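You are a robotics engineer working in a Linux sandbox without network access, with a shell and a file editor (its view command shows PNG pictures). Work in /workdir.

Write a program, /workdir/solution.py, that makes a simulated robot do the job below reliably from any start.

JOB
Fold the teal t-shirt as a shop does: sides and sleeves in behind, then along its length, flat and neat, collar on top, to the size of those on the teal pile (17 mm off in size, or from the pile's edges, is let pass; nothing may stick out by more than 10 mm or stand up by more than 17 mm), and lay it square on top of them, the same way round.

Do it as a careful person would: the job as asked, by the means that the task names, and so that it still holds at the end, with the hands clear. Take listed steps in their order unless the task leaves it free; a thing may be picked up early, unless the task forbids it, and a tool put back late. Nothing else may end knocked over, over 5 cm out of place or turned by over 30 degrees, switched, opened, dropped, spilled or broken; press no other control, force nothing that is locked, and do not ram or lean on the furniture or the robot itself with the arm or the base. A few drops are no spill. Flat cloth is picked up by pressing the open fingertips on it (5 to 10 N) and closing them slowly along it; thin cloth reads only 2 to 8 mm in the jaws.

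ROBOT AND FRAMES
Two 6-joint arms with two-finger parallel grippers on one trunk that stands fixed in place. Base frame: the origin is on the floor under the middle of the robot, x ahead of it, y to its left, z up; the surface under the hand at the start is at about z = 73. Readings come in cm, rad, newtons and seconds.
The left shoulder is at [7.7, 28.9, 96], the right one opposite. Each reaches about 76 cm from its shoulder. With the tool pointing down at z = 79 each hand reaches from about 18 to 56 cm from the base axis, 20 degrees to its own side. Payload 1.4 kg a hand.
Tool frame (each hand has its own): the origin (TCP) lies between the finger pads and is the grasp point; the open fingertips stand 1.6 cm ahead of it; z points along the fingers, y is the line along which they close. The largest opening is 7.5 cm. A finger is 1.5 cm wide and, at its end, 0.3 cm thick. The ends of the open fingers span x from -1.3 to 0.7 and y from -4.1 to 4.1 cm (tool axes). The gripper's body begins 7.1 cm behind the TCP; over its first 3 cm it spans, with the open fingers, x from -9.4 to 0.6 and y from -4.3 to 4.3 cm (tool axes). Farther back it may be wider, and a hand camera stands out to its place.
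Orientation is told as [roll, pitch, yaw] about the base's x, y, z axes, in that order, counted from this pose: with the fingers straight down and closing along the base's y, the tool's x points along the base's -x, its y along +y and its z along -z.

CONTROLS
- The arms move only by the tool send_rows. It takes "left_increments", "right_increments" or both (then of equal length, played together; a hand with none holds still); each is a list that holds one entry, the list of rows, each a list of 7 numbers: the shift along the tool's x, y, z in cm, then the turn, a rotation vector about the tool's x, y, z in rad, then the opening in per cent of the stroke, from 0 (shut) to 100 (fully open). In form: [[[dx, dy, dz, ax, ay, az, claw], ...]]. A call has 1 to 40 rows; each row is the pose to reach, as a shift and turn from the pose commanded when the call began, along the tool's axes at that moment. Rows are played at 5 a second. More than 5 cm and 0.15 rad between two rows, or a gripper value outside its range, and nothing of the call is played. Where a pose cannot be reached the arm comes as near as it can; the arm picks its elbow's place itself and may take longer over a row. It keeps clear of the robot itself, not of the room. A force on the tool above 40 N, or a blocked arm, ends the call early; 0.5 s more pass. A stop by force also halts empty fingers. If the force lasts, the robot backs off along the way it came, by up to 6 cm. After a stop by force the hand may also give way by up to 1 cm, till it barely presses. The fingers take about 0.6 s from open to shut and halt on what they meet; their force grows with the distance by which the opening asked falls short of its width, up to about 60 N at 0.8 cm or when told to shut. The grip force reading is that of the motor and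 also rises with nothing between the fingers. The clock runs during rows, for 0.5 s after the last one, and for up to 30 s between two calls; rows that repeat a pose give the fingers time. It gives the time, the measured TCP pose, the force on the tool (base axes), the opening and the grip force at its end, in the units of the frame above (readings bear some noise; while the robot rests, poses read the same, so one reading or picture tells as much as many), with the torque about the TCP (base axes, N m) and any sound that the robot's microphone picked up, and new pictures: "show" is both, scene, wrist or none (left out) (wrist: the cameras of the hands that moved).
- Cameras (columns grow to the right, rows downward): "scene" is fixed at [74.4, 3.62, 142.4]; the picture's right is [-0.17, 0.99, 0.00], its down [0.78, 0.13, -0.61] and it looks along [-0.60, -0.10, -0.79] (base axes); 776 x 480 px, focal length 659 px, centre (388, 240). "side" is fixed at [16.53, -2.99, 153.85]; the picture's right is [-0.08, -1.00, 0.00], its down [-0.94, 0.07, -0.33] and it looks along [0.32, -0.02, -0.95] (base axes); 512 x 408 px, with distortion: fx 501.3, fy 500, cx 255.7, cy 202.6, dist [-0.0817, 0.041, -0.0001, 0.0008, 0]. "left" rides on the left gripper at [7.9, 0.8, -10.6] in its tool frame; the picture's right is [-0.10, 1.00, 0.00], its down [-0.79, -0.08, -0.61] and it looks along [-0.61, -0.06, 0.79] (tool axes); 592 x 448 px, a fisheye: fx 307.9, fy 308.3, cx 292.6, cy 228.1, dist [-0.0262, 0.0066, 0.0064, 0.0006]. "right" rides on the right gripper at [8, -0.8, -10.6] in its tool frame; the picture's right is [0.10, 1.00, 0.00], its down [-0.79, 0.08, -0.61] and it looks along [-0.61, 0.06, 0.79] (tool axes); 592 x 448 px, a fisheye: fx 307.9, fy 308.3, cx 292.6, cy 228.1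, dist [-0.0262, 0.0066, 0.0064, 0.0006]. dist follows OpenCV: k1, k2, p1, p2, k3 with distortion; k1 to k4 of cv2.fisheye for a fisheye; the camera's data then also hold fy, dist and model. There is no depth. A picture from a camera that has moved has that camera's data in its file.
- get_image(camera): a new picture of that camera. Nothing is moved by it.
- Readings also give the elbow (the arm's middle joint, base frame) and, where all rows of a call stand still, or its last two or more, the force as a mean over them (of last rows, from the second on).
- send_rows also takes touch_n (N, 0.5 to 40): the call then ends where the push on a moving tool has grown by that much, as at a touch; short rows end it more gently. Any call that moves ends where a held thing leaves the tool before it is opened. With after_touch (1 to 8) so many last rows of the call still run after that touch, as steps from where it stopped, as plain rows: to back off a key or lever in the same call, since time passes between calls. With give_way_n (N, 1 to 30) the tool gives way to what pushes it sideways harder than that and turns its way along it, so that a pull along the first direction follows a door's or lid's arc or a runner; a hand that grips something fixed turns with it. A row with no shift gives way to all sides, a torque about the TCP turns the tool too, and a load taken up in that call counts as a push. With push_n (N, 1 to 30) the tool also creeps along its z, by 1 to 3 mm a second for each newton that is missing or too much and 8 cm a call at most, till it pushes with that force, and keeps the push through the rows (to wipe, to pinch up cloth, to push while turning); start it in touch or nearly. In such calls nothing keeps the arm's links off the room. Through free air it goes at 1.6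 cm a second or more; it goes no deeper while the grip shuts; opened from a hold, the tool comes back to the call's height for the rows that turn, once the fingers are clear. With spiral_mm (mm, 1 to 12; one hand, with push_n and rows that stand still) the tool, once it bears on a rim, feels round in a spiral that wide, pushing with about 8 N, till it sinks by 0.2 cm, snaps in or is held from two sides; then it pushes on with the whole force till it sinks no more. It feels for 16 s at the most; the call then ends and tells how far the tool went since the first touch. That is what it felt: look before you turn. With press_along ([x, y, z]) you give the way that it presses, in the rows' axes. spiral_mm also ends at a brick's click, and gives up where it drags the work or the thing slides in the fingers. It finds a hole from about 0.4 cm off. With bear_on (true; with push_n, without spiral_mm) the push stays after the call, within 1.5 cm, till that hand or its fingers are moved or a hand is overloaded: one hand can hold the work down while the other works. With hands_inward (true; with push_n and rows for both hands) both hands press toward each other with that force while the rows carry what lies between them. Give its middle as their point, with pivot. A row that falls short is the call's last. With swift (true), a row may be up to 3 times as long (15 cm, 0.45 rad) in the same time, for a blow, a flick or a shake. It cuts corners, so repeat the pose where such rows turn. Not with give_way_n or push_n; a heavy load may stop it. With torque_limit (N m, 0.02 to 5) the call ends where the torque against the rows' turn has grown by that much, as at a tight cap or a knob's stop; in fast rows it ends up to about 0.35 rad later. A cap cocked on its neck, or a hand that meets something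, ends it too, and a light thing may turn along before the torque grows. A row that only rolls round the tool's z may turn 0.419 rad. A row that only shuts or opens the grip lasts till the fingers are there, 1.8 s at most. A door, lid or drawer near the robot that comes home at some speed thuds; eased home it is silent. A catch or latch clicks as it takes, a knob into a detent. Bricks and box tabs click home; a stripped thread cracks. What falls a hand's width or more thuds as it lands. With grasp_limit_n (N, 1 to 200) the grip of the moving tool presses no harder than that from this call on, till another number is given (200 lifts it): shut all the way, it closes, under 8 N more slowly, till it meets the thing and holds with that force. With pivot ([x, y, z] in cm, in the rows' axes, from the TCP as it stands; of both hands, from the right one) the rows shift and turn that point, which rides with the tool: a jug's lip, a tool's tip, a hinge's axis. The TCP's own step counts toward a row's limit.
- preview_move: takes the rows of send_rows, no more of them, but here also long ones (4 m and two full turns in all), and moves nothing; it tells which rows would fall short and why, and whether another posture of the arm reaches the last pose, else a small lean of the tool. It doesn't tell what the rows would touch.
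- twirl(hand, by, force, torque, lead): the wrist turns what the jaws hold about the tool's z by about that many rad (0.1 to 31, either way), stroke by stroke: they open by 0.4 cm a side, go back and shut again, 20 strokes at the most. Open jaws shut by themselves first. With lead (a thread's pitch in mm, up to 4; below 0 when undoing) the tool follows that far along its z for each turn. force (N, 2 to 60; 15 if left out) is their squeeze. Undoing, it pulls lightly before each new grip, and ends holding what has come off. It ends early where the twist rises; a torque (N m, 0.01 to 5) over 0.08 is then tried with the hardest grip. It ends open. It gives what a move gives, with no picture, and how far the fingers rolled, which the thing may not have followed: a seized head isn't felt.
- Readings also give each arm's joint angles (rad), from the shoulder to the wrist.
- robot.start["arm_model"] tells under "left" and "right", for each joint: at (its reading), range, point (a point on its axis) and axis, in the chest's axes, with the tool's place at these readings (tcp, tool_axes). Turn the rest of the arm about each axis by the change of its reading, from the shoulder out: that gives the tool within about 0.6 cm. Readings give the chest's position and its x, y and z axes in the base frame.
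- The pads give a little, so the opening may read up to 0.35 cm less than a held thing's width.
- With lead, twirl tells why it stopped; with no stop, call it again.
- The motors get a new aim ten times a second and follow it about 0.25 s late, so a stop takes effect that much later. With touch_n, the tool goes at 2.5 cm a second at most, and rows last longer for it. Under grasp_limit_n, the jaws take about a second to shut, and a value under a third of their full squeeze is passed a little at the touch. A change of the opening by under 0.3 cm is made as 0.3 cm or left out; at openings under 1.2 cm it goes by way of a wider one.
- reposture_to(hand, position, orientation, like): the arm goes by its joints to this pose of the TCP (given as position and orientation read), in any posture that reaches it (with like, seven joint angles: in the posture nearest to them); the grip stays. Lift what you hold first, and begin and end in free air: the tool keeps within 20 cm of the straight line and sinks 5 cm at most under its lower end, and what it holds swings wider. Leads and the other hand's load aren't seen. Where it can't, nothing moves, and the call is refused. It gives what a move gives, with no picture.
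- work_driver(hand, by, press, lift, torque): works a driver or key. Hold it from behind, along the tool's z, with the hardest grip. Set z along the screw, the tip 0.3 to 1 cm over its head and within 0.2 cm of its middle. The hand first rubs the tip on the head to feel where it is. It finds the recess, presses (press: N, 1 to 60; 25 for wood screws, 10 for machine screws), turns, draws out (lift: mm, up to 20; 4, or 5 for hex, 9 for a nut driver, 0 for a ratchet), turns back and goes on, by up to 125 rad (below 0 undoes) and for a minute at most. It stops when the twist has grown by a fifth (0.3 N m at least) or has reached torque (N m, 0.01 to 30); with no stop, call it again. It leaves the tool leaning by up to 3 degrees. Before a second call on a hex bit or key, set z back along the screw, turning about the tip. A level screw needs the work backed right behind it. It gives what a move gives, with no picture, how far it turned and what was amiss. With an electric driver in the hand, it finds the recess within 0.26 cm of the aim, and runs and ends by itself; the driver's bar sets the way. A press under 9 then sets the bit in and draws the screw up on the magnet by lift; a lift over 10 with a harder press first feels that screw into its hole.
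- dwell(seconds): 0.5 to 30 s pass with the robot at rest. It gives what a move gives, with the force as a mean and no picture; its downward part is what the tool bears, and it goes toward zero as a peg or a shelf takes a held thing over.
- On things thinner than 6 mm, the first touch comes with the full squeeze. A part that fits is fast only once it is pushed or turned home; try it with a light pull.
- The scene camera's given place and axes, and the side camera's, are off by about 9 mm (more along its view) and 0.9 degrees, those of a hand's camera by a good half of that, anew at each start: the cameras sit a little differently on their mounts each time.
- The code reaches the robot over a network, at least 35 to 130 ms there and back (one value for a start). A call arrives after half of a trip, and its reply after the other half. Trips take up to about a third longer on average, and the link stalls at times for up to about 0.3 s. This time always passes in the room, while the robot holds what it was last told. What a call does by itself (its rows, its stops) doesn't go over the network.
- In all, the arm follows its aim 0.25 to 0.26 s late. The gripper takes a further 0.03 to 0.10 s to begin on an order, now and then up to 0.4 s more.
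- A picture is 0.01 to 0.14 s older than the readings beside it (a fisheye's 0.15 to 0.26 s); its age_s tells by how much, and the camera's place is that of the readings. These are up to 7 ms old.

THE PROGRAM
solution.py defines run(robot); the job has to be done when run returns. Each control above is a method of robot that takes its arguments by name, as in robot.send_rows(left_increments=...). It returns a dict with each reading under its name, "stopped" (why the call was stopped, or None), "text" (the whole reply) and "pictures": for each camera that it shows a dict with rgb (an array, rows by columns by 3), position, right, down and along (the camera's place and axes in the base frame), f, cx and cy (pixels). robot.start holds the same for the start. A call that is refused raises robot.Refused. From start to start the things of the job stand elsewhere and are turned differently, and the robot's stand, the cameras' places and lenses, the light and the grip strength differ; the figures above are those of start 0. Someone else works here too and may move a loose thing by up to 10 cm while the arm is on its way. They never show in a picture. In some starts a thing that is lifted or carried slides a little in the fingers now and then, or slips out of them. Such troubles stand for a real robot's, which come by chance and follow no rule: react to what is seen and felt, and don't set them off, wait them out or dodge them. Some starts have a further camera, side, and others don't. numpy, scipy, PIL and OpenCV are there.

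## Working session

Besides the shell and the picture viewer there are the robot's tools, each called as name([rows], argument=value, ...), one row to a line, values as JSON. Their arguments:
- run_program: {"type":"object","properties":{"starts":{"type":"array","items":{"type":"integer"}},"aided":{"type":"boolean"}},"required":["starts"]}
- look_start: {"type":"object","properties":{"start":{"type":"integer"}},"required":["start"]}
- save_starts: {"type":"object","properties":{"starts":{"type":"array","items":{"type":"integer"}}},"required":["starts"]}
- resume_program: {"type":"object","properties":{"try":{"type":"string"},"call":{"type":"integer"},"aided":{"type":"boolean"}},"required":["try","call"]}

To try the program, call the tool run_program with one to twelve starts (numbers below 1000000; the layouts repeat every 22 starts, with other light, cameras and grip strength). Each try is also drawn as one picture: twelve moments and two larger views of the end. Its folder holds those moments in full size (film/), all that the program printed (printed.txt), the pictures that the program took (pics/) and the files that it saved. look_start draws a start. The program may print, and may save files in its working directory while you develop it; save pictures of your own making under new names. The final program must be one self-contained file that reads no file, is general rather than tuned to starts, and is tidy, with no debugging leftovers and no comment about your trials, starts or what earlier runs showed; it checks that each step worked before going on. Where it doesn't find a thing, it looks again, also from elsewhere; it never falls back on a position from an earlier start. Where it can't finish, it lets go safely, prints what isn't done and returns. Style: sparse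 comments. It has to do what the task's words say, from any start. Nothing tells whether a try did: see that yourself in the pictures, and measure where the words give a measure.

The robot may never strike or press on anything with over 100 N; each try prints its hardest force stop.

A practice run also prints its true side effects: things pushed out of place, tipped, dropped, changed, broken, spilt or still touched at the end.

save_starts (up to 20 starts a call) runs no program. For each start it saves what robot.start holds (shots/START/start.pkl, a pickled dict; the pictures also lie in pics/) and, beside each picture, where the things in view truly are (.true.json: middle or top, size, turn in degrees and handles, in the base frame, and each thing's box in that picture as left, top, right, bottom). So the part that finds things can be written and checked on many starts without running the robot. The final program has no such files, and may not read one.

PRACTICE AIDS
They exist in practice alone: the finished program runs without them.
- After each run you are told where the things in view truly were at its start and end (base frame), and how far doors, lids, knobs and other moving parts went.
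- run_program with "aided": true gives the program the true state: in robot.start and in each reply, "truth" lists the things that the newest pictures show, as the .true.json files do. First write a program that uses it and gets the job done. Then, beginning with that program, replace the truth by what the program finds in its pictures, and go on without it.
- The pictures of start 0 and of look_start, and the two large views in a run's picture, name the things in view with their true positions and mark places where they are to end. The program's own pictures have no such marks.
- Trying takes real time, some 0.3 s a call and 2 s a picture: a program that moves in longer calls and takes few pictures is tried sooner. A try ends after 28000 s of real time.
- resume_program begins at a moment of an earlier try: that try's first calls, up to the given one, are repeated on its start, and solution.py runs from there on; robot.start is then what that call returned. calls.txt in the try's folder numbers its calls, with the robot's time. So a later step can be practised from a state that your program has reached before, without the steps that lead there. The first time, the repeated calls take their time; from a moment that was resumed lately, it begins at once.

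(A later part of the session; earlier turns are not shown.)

```bash
cd /workdir; cat src/a_head.py
```

```text
"""Fold the teal t-shirt as a shop does and lay it on the teal pile. Lengths in cm, forces in N."""
import re
from collections import namedtuple

import cv2
import numpy as np
from scipy.interpolate import PchipInterpolator
from scipy.ndimage import binary_dilation, map_coordinates
from scipy.optimize import least_squares, nnls

rad = np.radians
HANDS = ('left', 'right')
SIGN = {'left': 1, 'right': -1}
OTHER = {'left': 'right', 'right': 'left'}
UP = np.array([0., 0., 1.])
TABLE = 73.0

DOWN = np.diag([-1., 1., -1.])
TIP = np.array([0.35, 0., 1.6])
STROKE = 7.5
HELD = 0.12
JOINTS = [0, 1, 3, 4, 5, 6]
FRICTION = rad([0.4, 1.5, 1.0, 1.15, 0.6, 0.9])
SAG = rad([0., -0.25, 0., 0., 0., 0.])
STIFFNESS = np.array([8000., 8000., 8000., 1000., 1000., 1000.])

# The shirt's own axes: u from the middle of the hem to the collar, v to the left.
NECK, MIDDLE, GYRATION = 43.4, 21.5, 15.5
HALF_WIDTH, HALF_LENGTH, PILE_HEIGHT = 9.45, 11.45, 4.2
CREASE, CENTRE, PACKET_HEIGHT = 22.1, 33.55, 3.1
# Half outlines; each corner is u, v, how far each of these may be off, and the radius of the edge.
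COLLAR = [(43.65, 6.9, .2, .2, .25), (45., 5.3, .2, .2, .25), (43.75, 2.8, .2, .2, .25), (NECK, 0., .2, .2, .25)]
OPEN = [(0., 0., .25, .1, .25), (0., 8.3, .25, .1, .25), (0., 16.65, .25, .5, .25), (8.8, 16.65, .1, .4, .25),
        (17.6, 16.65, .1, .3, .25), (26.4, 16.62, .2, .2, .25), (24.55, 20.3, .4, .4, .25),
        (34.15, 26.1, .4, .4, .25), (37.6, 20.3, .3, .2, .25), (40., 15.9, .2, .2, .25),
        (41.1, 13.4, .2, .2, .25)] + COLLAR
SHOULDER = [(32., HALF_WIDTH, .1, 1., .9), (42.5, HALF_WIDTH, .6, 1., .6)] + COLLAR
TUCKED = [(0., 0., .4, .1, .3), (0., HALF_WIDTH, .7, 1., .7), (10.5, HALF_WIDTH, .1, 1., .9),
          (21., HALF_WIDTH, .1, 1., .9)] + SHOULDER
DOUBLED = [(CREASE, 0., 1.5, .1, 1.8), (CREASE, HALF_WIDTH, 1.5, 1., 1.5)] + SHOULDER
STAGES = {'flat': (OPEN, OPEN), 'half': (TUCKED, OPEN), 'strip': (TUCKED, TUCKED), 'packet': (DOUBLED, DOUBLED)}
# The print on a folded shirt, from the middle of that shirt.
DOTS = np.array([(u, v) for u in (-0.9, -4.3, -7.8) for v in (5.3, 1.85, -1.6, -5.15)])
DOT_DEPTHS = np.tile([0.35, 0.8, 0.85, 0.55], 3)
DOT_RADIUS = 1.4


class Setback(Exception):
    """A step did not work; the hands have to come clear and look again."""


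class Impasse(Exception):
    """The job cannot be finished."""


def mat(v):
    return cv2.Rodrigues(np.asarray(v, float))[0]


def vec(R):
    return cv2.Rodrigues(np.ascontiguousarray(R))[0].ravel()


def unit(v):
    return np.asarray(v, float) / np.linalg.norm(v)


def level(v):
    return unit(np.asarray(v) * [1, 1, 0])


def blend(A, B, k):
    return A @ mat(vec(A.T @ B) * np.clip(k, 0, 1))


def tool(yaw=0., lean=(0., 0.)):
    """Fingers down, turned by yaw, with the wrist tipped toward the level vector lean (rad)."""
    return mat([-lean[1], lean[0], 0]) @ mat(yaw * UP) @ DOWN


def clearance(R, gap):
    """How far the lowest corner of the fingertips lies under the point between them."""
    return -min((R @ [x, y, 0])[2] for x in (-0.5, 1.0) for y in (-gap / 2 - 0.1, gap / 2 + 0.1))


def curve(way, count):
    """Even steps along a smooth curve; the first two columns of way measure its length."""
    way = np.array(way, float)
    s = np.r_[0, np.cumsum(np.linalg.norm(np.diff(way[:, :2], axis=0), axis=1))]
    return PchipInterpolator(s, way)(np.linspace(0, s[-1], count + 1)[1:])


class Frame:
    """Level axes u and v; calling it gives a point in the base frame."""

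    def __init__(self, origin, yaw):
        self.o, self.yaw = np.array(origin, float), yaw
        self.u = np.array([np.cos(yaw), np.sin(yaw), 0.])
        self.v = np.cross(UP, self.u)

    def __call__(self, u, v, z=0.):
        return self.o + np.multiply.outer(u, self.u) + np.multiply.outer(v, self.v) + np.multiply.outer(z, UP)

    def local(self, points):
        return (points - self.o) @ np.c_[self.u, self.v]

    def at(self, u, v, z=0., turn=0.):
        return Frame(self(u, v, z), self.yaw + turn)

    def tool(self, ahead=0., left=0., turn=0.):
        return tool(self.yaw + rad(turn), rad(ahead) * self.u + rad(left) * self.v)

    def slid(self, twist):
        yaw = self.yaw + twist[2] / GYRATION
        middle = self(MIDDLE, 0) + mat((self.yaw + yaw) / 2 * UP) @ [twist[0], twist[1], 0]
        return Frame(Frame(middle, yaw)(-MIDDLE, 0), yaw)

    def twist_to(self, other):
        shift = (other(MIDDLE, 0) - self(MIDDLE, 0)) @ mat((self.yaw + other.yaw) / 2 * UP)
        return np.r_[shift[:2], GYRATION * (other.yaw - self.yaw)]


Step = namedtuple('Step', 'tip R gap push', defaults=(None, None, None, 0.))


class Arm:
    """An arm's kinematics and camera, with what is known of the errors of its readings."""

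    def __init__(self, hand, start):
        model, chest = start['arm_model'][hand], np.array(start['chest position'])
        self.at = np.array(model['at'])[JOINTS]
        self.low, self.high = np.array(model['range'])[JOINTS].T
        self.points = np.array(model['point'])[JOINTS] + chest
        self.axes = np.array([unit(a) for a in np.array(model['axis'])[JOINTS]])
        self.R0 = mat(vec(np.array(model['tool_axes']).T @ DOWN)) @ DOWN
        self.tip0 = np.array(model['tcp']) + chest + self.R0 @ TIP
        self.q, self.aim, self.gap = self.at.copy(), self.at.copy(), start[hand + '_width']
        self.shift, self.twist = np.zeros(3), np.zeros(6)
        self.lag, self.load = np.zeros(6), np.zeros(6)
        self.goal = Step(*self.pose(), self.gap)
        picture = start['pictures'][hand]
        self.lens = self.R0.T @ (picture['position'] - self.tip0)
        self.lens_axes = self.R0.T @ np.c_[picture['right'], picture['down'], picture['along']]
        self.align_camera(picture)

    def chain(self, q):
        R, t, points, axes = np.eye(3), np.zeros(3), [], []
        for point, axis, angle in zip(self.points, self.axes, q - self.at):
            points.append(R @ point + t)
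            axes.append(R @ axis)
            turn = mat(axis * angle)
            t, R = t + R @ (point - turn @ point), R @ turn
        return R @ self.tip0 + t, R @ self.R0, np.array(points), np.array(axes)

    def pose(self):
        return self.chain(self.q)[0] + self.shift, self.chain(self.q + self.twist)[1]

    def solve(self, tip, R, q):
        """The joint angles nearest to a pose, and what is left of the error."""
        low, high = self.low + 0.04, self.high - 0.04
        low[2] = 0.4
        for _ in range(60):
            now, _, points, axes = self.chain(q)
            J = np.vstack([np.cross(axes, now - points).T, 3 * axes.T])
            error = np.r_[tip - now - self.shift, 3 * vec(R @ self.chain(q + self.twist)[1].T)]
            step = J.T @ np.linalg.solve(J @ J.T + 0.3 * np.eye(6), error)
            stuck = ((q <= low) & (step < 0)) | ((q >= high) & (step > 0))
            if stuck.any():
                J = J * ~stuck
                step = J.T @ np.linalg.solve(J @ J.T + 0.3 * np.eye(6), error)
            if np.abs(step).max() < 1e-4:
                break
            q = np.clip(q + step * min(1, 0.3 / np.abs(step).max()), low, high)
        return q, np.linalg.norm(error)

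    def outward(self, tip):
        return level(tip - self.points[0])

    def reaches(self, tip, R, spare):
        return self.solve(tip + spare * self.outward(tip), R, self.at)[1] < 0.01

    def least(self, tip, posture, least=0, most=45, spare=1.5):
        """The first angle from least to most for whose posture the arm reaches tip."""
        return next((t for t in range(least, most, 3) if self.reaches(tip, posture(t), spare)), most)

    def leaning(self, tip, posture, *limits, **spare):
        return posture(self.least(tip, posture, *limits, **spare))

    def align_camera(self, picture):
        """Correct the camera's place on the hand by where it sees the open fingertips."""
        tips = np.array([[0.35, y, 0] for y in (-self.gap / 2 - 0.17, self.gap / 2 + 0.17)])

        def expected(d):
            return pixels(picture, (tips - self.lens - d[:3]) @ mat(d[3:]) @ self.lens_axes)

        seen = [fingertip(picture['rgb'], near, side) for near, side in zip(expected(np.zeros(6)), (1, -1))]
        if all(s is not None for s in seen):
            d = least_squares(lambda d: np.r_[(expected(d) - seen).ravel() / 0.7, d[:3] / 0.3, d[3:] / 0.005],
                              np.zeros(6)).x
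            self.lens, self.lens_axes = self.lens + d[:3], mat(d[3:]) @ self.lens_axes

    def adopt(self, view):
        """Take over the hand's pose as a fit has found it; the height stays as the joints read it."""
        tip = self.chain(view.q)[0]
        ray = view.R @ view.lens
        k = (tip[2] - view.tip[2]) * ray[2] / (ray[2] ** 2 + 25)
        twist = np.zeros(6)
        for _ in range(4):
            _, R, _, axes = self.chain(view.q + twist)
            twist[3:] += np.linalg.solve(axes[3:].T, vec(view.R @ R.T))
        self.errors = (view.tip + k * ray - tip) * [1, 1, 0], twist, view.lens * (1 - k)

    @property
    def errors(self):
        return self.shift, self.twist, self.lens

    @errors.setter
    def errors(self, errors):
        self.shift, self.twist, self.lens = errors
        self.goal = Step(*self.pose(), self.goal.gap)

    def line(self, way, stride=3., turn=0.11):
        """Even steps from the present goal through the steps of way, whose empty fields stay as they are."""
        last, path = self.goal, []
        for step in way:
            step = Step(*(old if new is None else new for old, new in zip(last, step)))
            move, spin = step.tip - last.tip, vec(last.R.T @ step.R)
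            count = int(max(1, np.ceil(max(np.linalg.norm(move) / stride, np.linalg.norm(spin) / turn,
                                           abs(step.gap - last.gap) / 1.875))))
            path += [Step(last.tip + k * move, last.R @ mat(k * spin), last.gap + k * (step.gap - last.gap),
                          last.push + k * (step.push - last.push)) for k in np.arange(1, count + 1) / count]
            last = step
        return path

    def rows(self, path):
        """Rows for send_rows that lead the soft joints by their friction, their sag and the push asked for."""
        tip0, R0 = self.chain(self.aim)[:2]
        if self.goal.push > 0:
            q = self.solve(self.goal.tip, self.goal.R, self.q)[0]
        else:
            q = self.q
            self.lag = np.clip(self.aim - q - SAG - self.load, -1.3 * FRICTION, 1.3 * FRICTION)
        rows = []
        for step in path:
            before, q = q, self.solve(step.tip, step.R, q)[0]
            way = np.sign(q - before)
            lag = way * np.maximum(FRICTION, self.lag * way)
            self.lag = self.lag + (lag - self.lag) * (1 - np.exp(-np.abs(q - before) / rad(0.25)))
            tip, _, points, axes = self.chain(q)
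            self.load = -step.push * np.cross(axes, tip - points)[:, 2] / STIFFNESS
            self.aim = np.clip(q + SAG + self.lag + self.load, self.low + 0.01, self.high - 0.01)
            tip, R = self.chain(self.aim)[:2]
            opening = np.clip(100 * step.gap / STROKE, 0, 100)
            rows.append(np.r_[R0.T @ (tip - R @ TIP - tip0 + R0 @ TIP), vec(R0.T @ R), opening])
        self.goal = path[-1]
        return np.array(rows)

    def halt(self):
        self.aim, self.load = self.q.copy(), np.zeros(6)
        self.goal = Step(*self.pose(), self.goal.gap)


def is_swift(rows):
    rows = np.vstack([np.zeros(7), rows])
    return any(np.linalg.norm(b[:3] - a[:3]) > 4.95 or np.linalg.norm(vec(mat(a[3:6]).T @ mat(b[3:6]))) > 0.148
               for a, b in zip(rows, rows[1:]))


class Hands:
    def __init__(self, robot):
        self.robot = robot
        self.arms = {h: Arm(h, robot.start) for h in HANDS}

    def __getitem__(self, hand):
        return self.arms[hand]

    def send(self, paths, options):
        rows = {h: self[h].rows(path) for h, path in paths.items()}
        if any(is_swift(r) for r in rows.values()):
            options = dict(options, swift=True)
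        reply = self.robot.send_rows(**{h + '_increments': [r.tolist()] for h, r in rows.items()}, **options)
        for h, arm in self.arms.items():
            arm.q, arm.gap = np.array(reply[h + '_joint angles'])[JOINTS], reply[h + '_width']
        return reply

    def play(self, paths, look=False, holding=(), **options):
        """Play the hands' paths together; with look, return what their cameras see at the end."""
        count = max(map(len, paths.values()))
        paths = {h: path + path[-1:] * (count - len(path)) for h, path in paths.items()}
        done = 0
        while done < count:
            if look and count - done <= 40:
                options['show'] = 'wrist'
            reply = self.send({h: path[done:done + 40] for h, path in paths.items()}, options)
            stop = reply['stopped'] or ('out of reach' in reply['text'] and 'a pose was out of reach')
            if stop:
                for h in paths:
                    self[h].halt()
                if 'left the tool' not in stop:
                    raise Setback(stop)
            if any(self[h].gap < HELD for h in holding):
                raise Setback('the cloth is not in the fingers')
            row = re.search(r'row (\d+)', stop) if stop else None
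            done += 40 if not stop else max(1, int(row.group(1)) - 1) if row else 1
        if look:
            return [View(reply['pictures'][h], self[h]) for h in paths]

    def go(self, ways, stride=3., turn=0.11, rest=0, **options):
        paths = {h: self[h].line(way, stride, turn) for h, way in ways.items()}
        return self.play({h: path + path[-1:] * rest for h, path in paths.items()}, **options)
```

```bash
cd /workdir; cat src/c_job.py
```

```text
WORK = Frame((27.4, 0, TABLE), 0.)
SLACK = 0.7
NEAREST, SHOULDER_REACH = 28.6, 61.
OVERVIEW = (-3, 0, 20)
GRIP = 8
TUNE = dict(end_sleeve=1.2, end_hem=1.2, first=45, last=130, land=2.4, sweep=4., over=2., spread=0.6, balance=9.1, high=8.5, gap=4.5)


class Job:
    def __init__(self, robot):
        self.hands = Hands(robot)
        self.home_errors = None
        self.views = []
        self.pile = None
        self.drags = 0

    def go_home(self):
        ways = {}
        for h in HANDS:
            arm = self.hands[h]
            if self.home_errors:
                arm.errors = self.home_errors[h]
            tip = arm.goal.tip
            ways[h] = [Step(tip + 4 * UP - 3 * arm.outward(tip))] * int(tip[2] < TABLE + 15)
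            ways[h].append(Step(np.array([35, SIGN[h] * 22, TABLE + 26]), tool(0, (-rad(4), 0)), 0.))
        return self.hands.go(ways, 4.5, 0.14, rest=2, look=True, grasp_limit_n=200)

    def find_pile(self):
        arm = self.hands['left']
        for x, y in ((30, 42), (40, 32), (30, 54), (44, 52), (26, 32)):
            tip = np.array([x, y, TABLE + 26])
            R = arm.leaning(tip, lambda t: tool(0, -rad(t) * arm.outward(tip)), 3)
            view, = self.hands.go({'left': [Step(tip, R, 0.)]}, 4.5, rest=2, look=True)
            frame = find_print(view, np.array([45, 45, TABLE + PILE_HEIGHT]), 40, 60)
            if frame:
                Print(frame).fit([view], (8, 4, 2))
                self.pile = frame
                return
        raise Impasse('the teal pile was not found')

    def find_shirt(self):
        for _ in range(2):
            self.views = self.go_home()
            shirt = find_shirt(self.views, self.pile)
            if shirt and shirt.stage == 'packet':
                shirt = find_packet(self.views, shirt.frame(CENTRE, 0), 6)
            if shirt:
                first = self.home_errors is None
                shirt.fit(self.views, (40, 30, 15, 8, 4, 3), (0.4, 3.) if first else (0.2, 0.7))
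                if first:
                    for view in self.views:
                        view.arm.adopt(view)
                        view.moved = np.zeros(6)
                    self.home_errors = {h: self.hands[h].errors for h in HANDS}
                shirt.misfit = misfit(shirt, self.views, self.pile)
                return shirt
        raise Impasse('the shirt was not found')

    def aim(self, shirt, views):
        """Refine the outline and the hands' poses by close views."""
        shirt.fit(self.views + views, (30, 15, 8, 4, 3), (0.3, 1.2))
        if min(view.agreement for view in views) < 0.5:
            raise Setback('the shirt is not where it was')
        for view in views:
            view.arm.adopt(view)

    def drag(self, shirt):
        """Pull the flat shirt toward the work place by whichever edge leads."""
        S = shirt.frame
        low = {v: max(5, (28.2 - S(0, v)[0]) / S.u[0]) for v in (-13.5, 13.5)}
        edges = {'collar': (0, (35, 17), (35, -17), (5, 5)), 'hem': (180, (3, 12), (3, -12), (10, 10)),
                 'right': (-90, (low[-13.5], -13.5), (30, -19), (35, 12)),
                 'left': (90, (30, 19), (low[13.5], 13.5), (12, 35))}
        pulls = {name: np.array([[np.cos(a), np.sin(a), ((u - MIDDLE) * np.sin(a) - v * np.cos(a)) / GYRATION]
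                                 for u, v in spots for a in rad([way - 40, way + 40])]).T
                 for name, (way, *spots, _) in edges.items()}
        plans = []
        for names in [(n,) for n in edges] + [(a, b) for a in ('collar', 'hem', 'right') for b in ('right', 'left')
                                              if a != b]:
            A = np.hstack([pulls[n] for n in names])
            x, left_over = nnls(np.vstack([A, np.full(A.shape[1], 0.06)]), np.r_[S.twist_to(WORK), 0])
            twist = A[:, :4] @ x[:4]
            if np.linalg.norm(twist) > 0.5:
                plans.append((left_over + 0.7 * len(names), names[0], twist))
        _, name, twist = min(plans, key=lambda plan: plan[0])
        twist = twist + SLACK * unit(twist)
        T, spots, rolls = S.slid(twist), dict(zip(HANDS, edges[name][1:3])), dict(zip(HANDS, edges[name][3]))
        count = int(max(np.linalg.norm(S(*spot) - T(*spot)) for spot in spots.values()) / 1.3) + 2
        above, slide = {}, {}
        for h, spot in spots.items():
            arm = self.hands[h]
            R0, R1 = (arm.leaning(p, lambda t: tool(0, [0, SIGN[h] * rad(rolls[h]), 0] - rad(t) * arm.outward(p)))
                      for p in (S(*spot), T(*spot)))
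            z = clearance(R0, 0.6) + 0.2
            above[h] = [Step(np.array([32, SIGN[h] * 12, TABLE + 12]), R0, 0.6)] * (rolls[h] > 30)
            above[h] += [Step(S(*spot, 7), R0, 0.6), Step(S(*spot, z + 1.8))]
            slide[h] = [Step(S(*spot, z + dz), R0, 0.6) for dz in (1.2, 0.6, 0)]
            taut = 0.3 * unit(T(*spot) - T(*spots[OTHER[h]]))
            for k in np.arange(count + 1) / count:
                R = blend(R0, R1, k)
                slide[h].append(Step(S.slid(k * twist)(*spot, clearance(R, 0.6) + 0.2) + k * taut, R, 0.6, 3))
        self.hands.go(above, 4)
        self.hands.play(slide)

    def pinch(self, spots, gap, push, depth=0., drift=0.):
        """Press the open fingertips on the cloth, close them along it and lift a little.

        spots gives for each hand the middle of the jaws, the direction into the cloth and the hand's posture.
        """
        def at(h, opening, inward, z=0.):
            middle, into, R = spots[h]
            return middle + inward * gap / 2 * into + (clearance(R, opening) + depth + z) * UP

        self.hands.go({h: [Step(at(h, gap, 0, 1.2), spots[h][2]), Step(at(h, gap, 0)), Step(push=push)]
                       for h in spots}, 0.6, grasp_limit_n=GRIP)
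        ks = np.linspace(0, 1, int(gap / 0.5) + 1)[1:]
        self.hands.play({h: [Step(at(h, gap * (1 - k), drift * k), spots[h][2], gap * (1 - k), push) for k in ks]
                         for h in spots}, grasp_limit_n=GRIP)
        self.hands.go({h: [Step(at(h, 0, 1, 1))] for h in spots}, 0.8, holding=spots)

    def fold_side(self, shirt, own):
        """One hand takes the cuff, the other the corner of the hem, and both lay the side over the back."""
        other, g, gap = OTHER[own], SIGN[own], 4.5
        nominal = {own: np.array([32.3, g * 24.7]), other: np.array([3., g * 16.65])}

        def jaws(h):
            return shirt.frame(*nominal[h] + shirt.near(*nominal[h]) + [0, g * (0.7 - gap / 2)])

        S = shirt.frame
        R = {own: self.hands[own].leaning(jaws(own), lambda t: S.tool(-t, g), 18),
             other: self.hands[other].leaning(jaws(other), lambda t: S.tool(0, g, -8 * g) @ mat([0, -rad(t), 0]),
                                              0, 15, 1)}
        self.aim(shirt, self.hands.go({
            own: [Step(jaws(own) + 6 * UP, R[own], gap), Step(jaws(own) + 2.7 * UP)],
            other: [Step(S(5, -g * 6, 14), S.tool(0, -g * 20), gap),
                    Step(jaws(other) - 3 * g * S.v + 5 * UP, S.tool(0, -g * 15)),
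                    Step(jaws(other) + 2.7 * UP, R[other])]}, 4, rest=2, look=True))
        S = shirt.frame
        self.pinch({h: (jaws(h), -g * S.v, R[h]) for h in HANDS}, gap, 7)
        paths = {}
        for h, (u, v) in nominal.items():
            begin = g * S.local(self.hands[h].goal.tip)[1]
            end = 2 * HALF_WIDTH - (g * v + 0.7 - gap) + TUNE['end_sleeve' if h == own else 'end_hem']
            radius = (begin - end) / 2
            if h == own:
                R1 = self.hands[h].leaning(S(u, g * end, 2), lambda t: S.tool(
                    -min(t, 36), g * max(0, t - 36) + g * min(t, 36) * 0.3, -g * 12), 0, 66, 2.5)
                height, land, turned = 0.55 * radius, 1.8 if shirt.stage == 'flat' else 2.3, 2.6
            else:
                R1, height, land, turned = S.tool(0, -g * 45), 2.5, 1.8, 1.3
            paths[h] = [Step(S(u, g * (end + radius * (1 + np.cos(a))),
                               1.2 + (land - 1.2) * a / np.pi + height * np.sin(a)), blend(R[h], R1, a / turned), 0.)
                        for a in np.pi * np.arange(1, 17) / 16]
        self.hands.play(paths, holding=HANDS)
        self.hands.go({h: [Step(gap=1.6), Step(), Step(path[-1].tip - 2.5 * g * S.v + 0.8 * UP),
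                           Step(path[-1].tip - 3 * g * S.v + 3 * UP - 2 * (h == own) * S.u)]
                       for h, path in paths.items()}, 1.5)

    def slide(self, A, B, turn=0., push=5, depth=0.6):
        """The left hand presses its open fingers on the cloth at the frame A and takes it to B."""
        arm, gap = self.hands['left'], 7.4
        shift, spin = B.o - A.o, B.yaw - A.yaw
        shift, spin = shift * (1 + SLACK / max(np.linalg.norm(shift), 1)), spin * 1.1
        count = int(max(np.linalg.norm(shift) / 1.5, abs(spin) / 0.11)) + 2
        frames = [Frame(A.o + k * shift, A.yaw + k * spin + rad(turn)) for k in np.arange(count + 1) / count]
        for lean in range(0, 40, 3):
            postures = [F.tool(-lean * F.u @ arm.outward(F.o)) for F in frames]
            if all(arm.reaches(F.o, R, 2) for F, R in zip(frames[::-4], postures[::-4])):
                break
        path = [Step(F(0, 0, depth + clearance(R, gap)), R, gap, push) for F, R in zip(frames, postures)]
        tip, R = path[0][:2]
        self.hands.go({'left': [Step(tip + 10 * UP, R, gap), Step(tip + 4 * UP)],
                       'right': [Step(np.array([32, -30, TABLE + 22]))]}, 4)
        self.hands.play({'left': [Step(tip + z * UP, R, gap) for z in (3, 2.2, 1.4, 0.7, 0)] + path + path[-1:]})
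        self.hands.go({'left': [Step(arm.goal.tip + 6 * UP)]}, 2)

    def draw_near(self, shirt):
        """Pull the strip toward the robot till its shoulders are in easy reach."""
        S = shirt.axis(0, 42)
        way = S(42.5, 0)[0] - SHOULDER_REACH
        A = S.at(NEAREST + way - S.o[0], 0)
        aside = np.clip(S(42.5, 0)[1] - A.o[1], -way / 2, way / 2)
        self.slide(A, Frame(A.o + [-way, aside, 0], A.yaw - aside / 33), push=4, depth=0.3)

    def fold_length(self, shirt):
        """Lift the shoulders, draw the strip away from the robot and lay the collar down beyond the hem."""
        gap, first, last, top = 4.6, TUNE['first'], TUNE['last'], 16.5
        S = shirt.axis(0, 42)

        def across(h, turn):
            return np.sin(rad(turn)) * S.u + SIGN[h] * np.cos(rad(turn)) * S.v

        def posture(h, turn, lean, tilt, back=0.):
            tipped = mat(-rad(back) * S.v) @ mat(rad(tilt) * np.cross(UP, across(h, turn)))
            return tipped @ S.tool(0, 0, -SIGN[h] * turn) @ mat([0, -rad(lean), 0])

        def jaws(h):
            corner = np.array([42.5, SIGN[h] * HALF_WIDTH])
            return shirt.frame(*corner + shirt.near(*corner)) - (gap / 2 - 0.8) * across(h, first)

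        lean = {h: self.hands[h].least(jaws(h), lambda t: posture(h, first, t, 5), 27, 39) for h in HANDS}
        R = {h: posture(h, first, lean[h], 5) for h in HANDS}
        above = {h: jaws(h) - 2 * self.hands[h].outward(jaws(h)) + 6.5 * UP for h in HANDS}
        self.aim(shirt, self.hands.go({h: [Step(above[h] - 4 * S.u + 4 * UP, R[h], gap), Step(above[h])]
                                       for h in HANDS}, 4, rest=2, look=True))
        self.hands.go({h: [Step(jaws(h) + 3.5 * UP)] for h in HANDS})
        self.pinch({h: (jaws(h), -across(h, first), R[h]) for h in HANDS}, gap, 7, 0.2)

        S = shirt.axis(0, 42)
        grips = {h: S.local(self.hands[h].goal.tip) for h in HANDS}
        hem = 32.5 - S.o[0]
        end, crease, far, paths = hem - TUNE['over'], hem + 19.5, hem + 35.8, {}
        for h, (u, v) in grips.items():
            wide = v + SIGN[h] * TUNE['spread']
            keys = [(u, 1.8, v, first, lean[h], 5, 0), (u + 0.5 * (far - u), 6, v, first + 15, 32, 0, 24),
                    (far, 11, wide, 80, 35, 0, 44), (far - 2.5, top - 1, wide, 90, 32, 0, 44),
                    (crease, top, wide, 90, 30, 0, 12), ((crease + end) / 2 - 1, 11.7, wide, (90 + last) / 2, 30, 0, 3),
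                    (end, TUNE['land'], wide, last, 34, 0, 8)]
            paths[h] = [Step(S(u, v, z), posture(h, *angles), 0.) for u, z, v, *angles in curve(keys, 28)]
        views = self.hands.play({h: path[:16] + path[15:16] for h, path in paths.items()}, look=True, holding=HANDS)

        shirt.frame = Frame(shirt.frame.o + (hem - shirt.end(S, 0)) * S.u, shirt.frame.yaw)
        shirt.used = (shirt.mix @ shirt.nominal)[:, 0] < 15
        shirt.fit(views, (40, 25, 12, 6, 3), (0.3, 1.2))
        off = np.zeros(3)
        if min(view.agreement for view in views) > 0.5:
            lower = shirt.axis(0, 15)
            off = np.clip(lower(shirt.end(lower, 0), 0) - S(hem, 0), -3.5, 3.5)
        self.hands.play({h: [step._replace(tip=step.tip + min(1, i / 6) * off) for i, step in enumerate(path[16:], 1)]
                         for h, path in paths.items()}, holding=HANDS, look=TUNE.get('look'))
        ends = {h: self.hands[h].goal.tip - TUNE['sweep'] * across(h, last) for h in HANDS}
        self.hands.go({h: [Step(gap=1.8), Step(), Step(ends[h] + 0.3 * UP),
                           Step(ends[h] + SIGN[h] * S.v + 1.5 * S.u + 4 * UP)] for h in HANDS}, 1.2)

    def hover(self, P, spots):
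        """What the left hand sees from spots over the pile's frame."""
        arm, views = self.hands['left'], []
        for u, v, z in spots:
            tip = P(u - 0.4 * max(0, P(0, v)[0] - 42), v, z)
            R = arm.leaning(tip, lambda t: P.tool(-t), -12, 66)
            views += self.hands.go({'left': [Step(tip, R, 0.)]}, 4, 0.14, rest=2, look=True, grasp_limit_n=200)
        return views

    def survey(self):
        """Measure the pile, and the left hand's errors over it."""
        arm = self.hands['left']
        views = self.hover(self.pile, (OVERVIEW, (-4, -8, 13), (-6, 4, 5)))
        frame = find_print(views[0], self.pile.o, 13, 60)
        dots = frame and Print(frame).fit(views, (12, 8, 4, 2), (0.3, 2.))
        if not dots or min(view.agreement for view in views) < 0.5:
            raise Setback('the pile is not where it was')
        arm.adopt(views[0])
        self.overview_errors = arm.errors
        arm.adopt(views[-1])
        self.pile, self.pile_errors = dots.frame, arm.errors
        self.hands.go({'left': [Step(arm.goal.tip + 10 * UP)]}, 4)

    def bring_beside(self, packet):
        """Turn the folded shirt the pile's way round and slide it to the pile's right."""
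        arm, P = self.hands['left'], self.pile
        B = P.at(0, -26.5, -PILE_HEIGHT)
        for _ in range(3):
            A = packet.middle()
            A = Frame(A.o, B.yaw + (A.yaw - B.yaw + 1.5 * np.pi) % (2 * np.pi) - 1.5 * np.pi)
            self.slide(A, B, np.degrees(B.yaw - A.yaw) * 0.28)
            arm.errors = self.pile_errors
            views = self.hover(P, ((-4, -26, 17), (-5, -19, 4)))
            packet = find_packet(views, B.o, 8)
            if not packet:
                raise Setback('the folded shirt is not beside the pile')
            packet.fit(views, (30, 15, 8, 4, 3), (0.3, 1.))
            packet.dots = Print(packet.frame.at(CENTRE, 0, PACKET_HEIGHT), 0.2).fit(views, (12, 8, 4, 2), (0.01, 0.01))
            arm.adopt(views[-1])
            A = packet.middle()
            if np.linalg.norm(A.o - B.o) < 2.5 and abs(A.yaw - B.yaw) < rad(7):
                break
        return packet

    def tow(self, packet):
        """Pinch the folded shirt's left side where it balances and draw it up onto the pile."""
        arm, P, gap, high = self.hands['left'], self.pile, TUNE['gap'], TUNE['high'] - PILE_HEIGHT
        S = packet.middle()
        u = packet.end(S, 0) + TUNE['balance']
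        half = (packet.edge(CENTRE + u, 1) + packet.edge(CENTRE + u, -1)) / 2
        jaws = S(u, half + 0.8 - gap / 2)
        R0 = arm.leaning(jaws, lambda t: S.tool(-t, 9))
        self.hands.go({'left': [Step(jaws + 8 * UP, R0, gap), Step(jaws + 5 * UP)]}, 4)
        self.pinch({'left': (jaws, -S.v, R0)}, gap, 8, 0.2, 1.)
        arm.errors = self.pile_errors
        u0, v0 = P.local(arm.goal.tip)
        v1 = half + 2.7 - gap
        way = curve([(v0, -2.9, 0, u0), (v0 + 1.5, high - 3, 0.4, u0), (-15, high, 0.8, (u0 + 2 * u) / 3),
                     (-5, high, 1, u), (1, 2.5 + 0.15 * (high - 2.5), 1, u), (v1, 1.8, 1, u)], 24)
        end = P(u, v1 + 4, 3)
        R1 = next((R for R in (P.tool(ahead, left) for left in range(40, -31, -4) for ahead in (-10, -20, 0, 10, 20))
                   if (end + R @ arm.lens)[0] > 21 and arm.reaches(end, R, 2)), R0)
        self.hands.play({'left': [Step(P(u, v, z), blend(R0, R1, k), 0.) for v, z, k, u in way]}, holding=['left'])
        tip = arm.goal.tip + 4 * P.v
        self.hands.go({'left': [Step(gap=2.5), Step(), Step(tip + 2.2 * UP), Step(tip - 3 * P.v + 9 * UP)]}, 1.5)

    def placed(self, packet):
        """The frame at the middle of the shirt on the pile, told by its print."""
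        self.hands['left'].errors = self.overview_errors
        view, = self.hover(self.pile, [OVERVIEW])
        frame = find_print(view, self.pile(0, 0, PACKET_HEIGHT), 8, 90)
        if not frame:
            raise Impasse('the shirt does not lie flat on the pile')
        now = Print(frame, 0.2).fit([view], (12, 8, 4, 2), (0.01, 0.01)).frame
        before, middle = packet.dots.frame, packet.middle()
        return now.at(*before.local(middle.o), -PACKET_HEIGHT, middle.yaw - before.yaw)

    def recover(self):
        self.hands.go({h: [Step(gap=2.5), Step(), Step(self.hands[h].goal.tip + 4 * UP)] for h in HANDS}, 1.5)

    def step(self):
        shirt = self.find_shirt()
        if shirt.stage == 'flat':
            off = shirt.frame.o - WORK.o
            if self.drags < 5 and (not -1.1 < off[0] < 2 or abs(off[1]) > 2 or abs(shirt.frame.yaw) > rad(3)):
                self.drags += 1
                self.drag(shirt)
            else:
                self.fold_side(shirt, 'left')
        elif shirt.stage == 'half':
            self.fold_side(shirt, 'right')
        elif shirt.stage == 'strip' and shirt.frame(42.5, 0)[0] > SHOULDER_REACH + 1.8:
            self.draw_near(shirt)
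        elif shirt.stage == 'strip':
            self.fold_length(shirt)
        else:
            self.survey()
            self.packet = self.bring_beside(shirt)
            self.tow(self.packet)
            self.final = self.placed(self.packet)
            return True

    def do(self):
        self.find_pile()
        setbacks = 0
        for _ in range(14):
            try:
                if self.step():
                    return
            except Setback as setback:
                setbacks += 1
                self.recover()
                if setbacks > 3:
                    raise Impasse(setback)
        raise Impasse('the shirt does not take the folds')


def run(robot):
    job = Job(robot)
    try:
        job.do()
    except (Impasse, Setback, robot.Refused) as trouble:
        print('Not done:', trouble)
```

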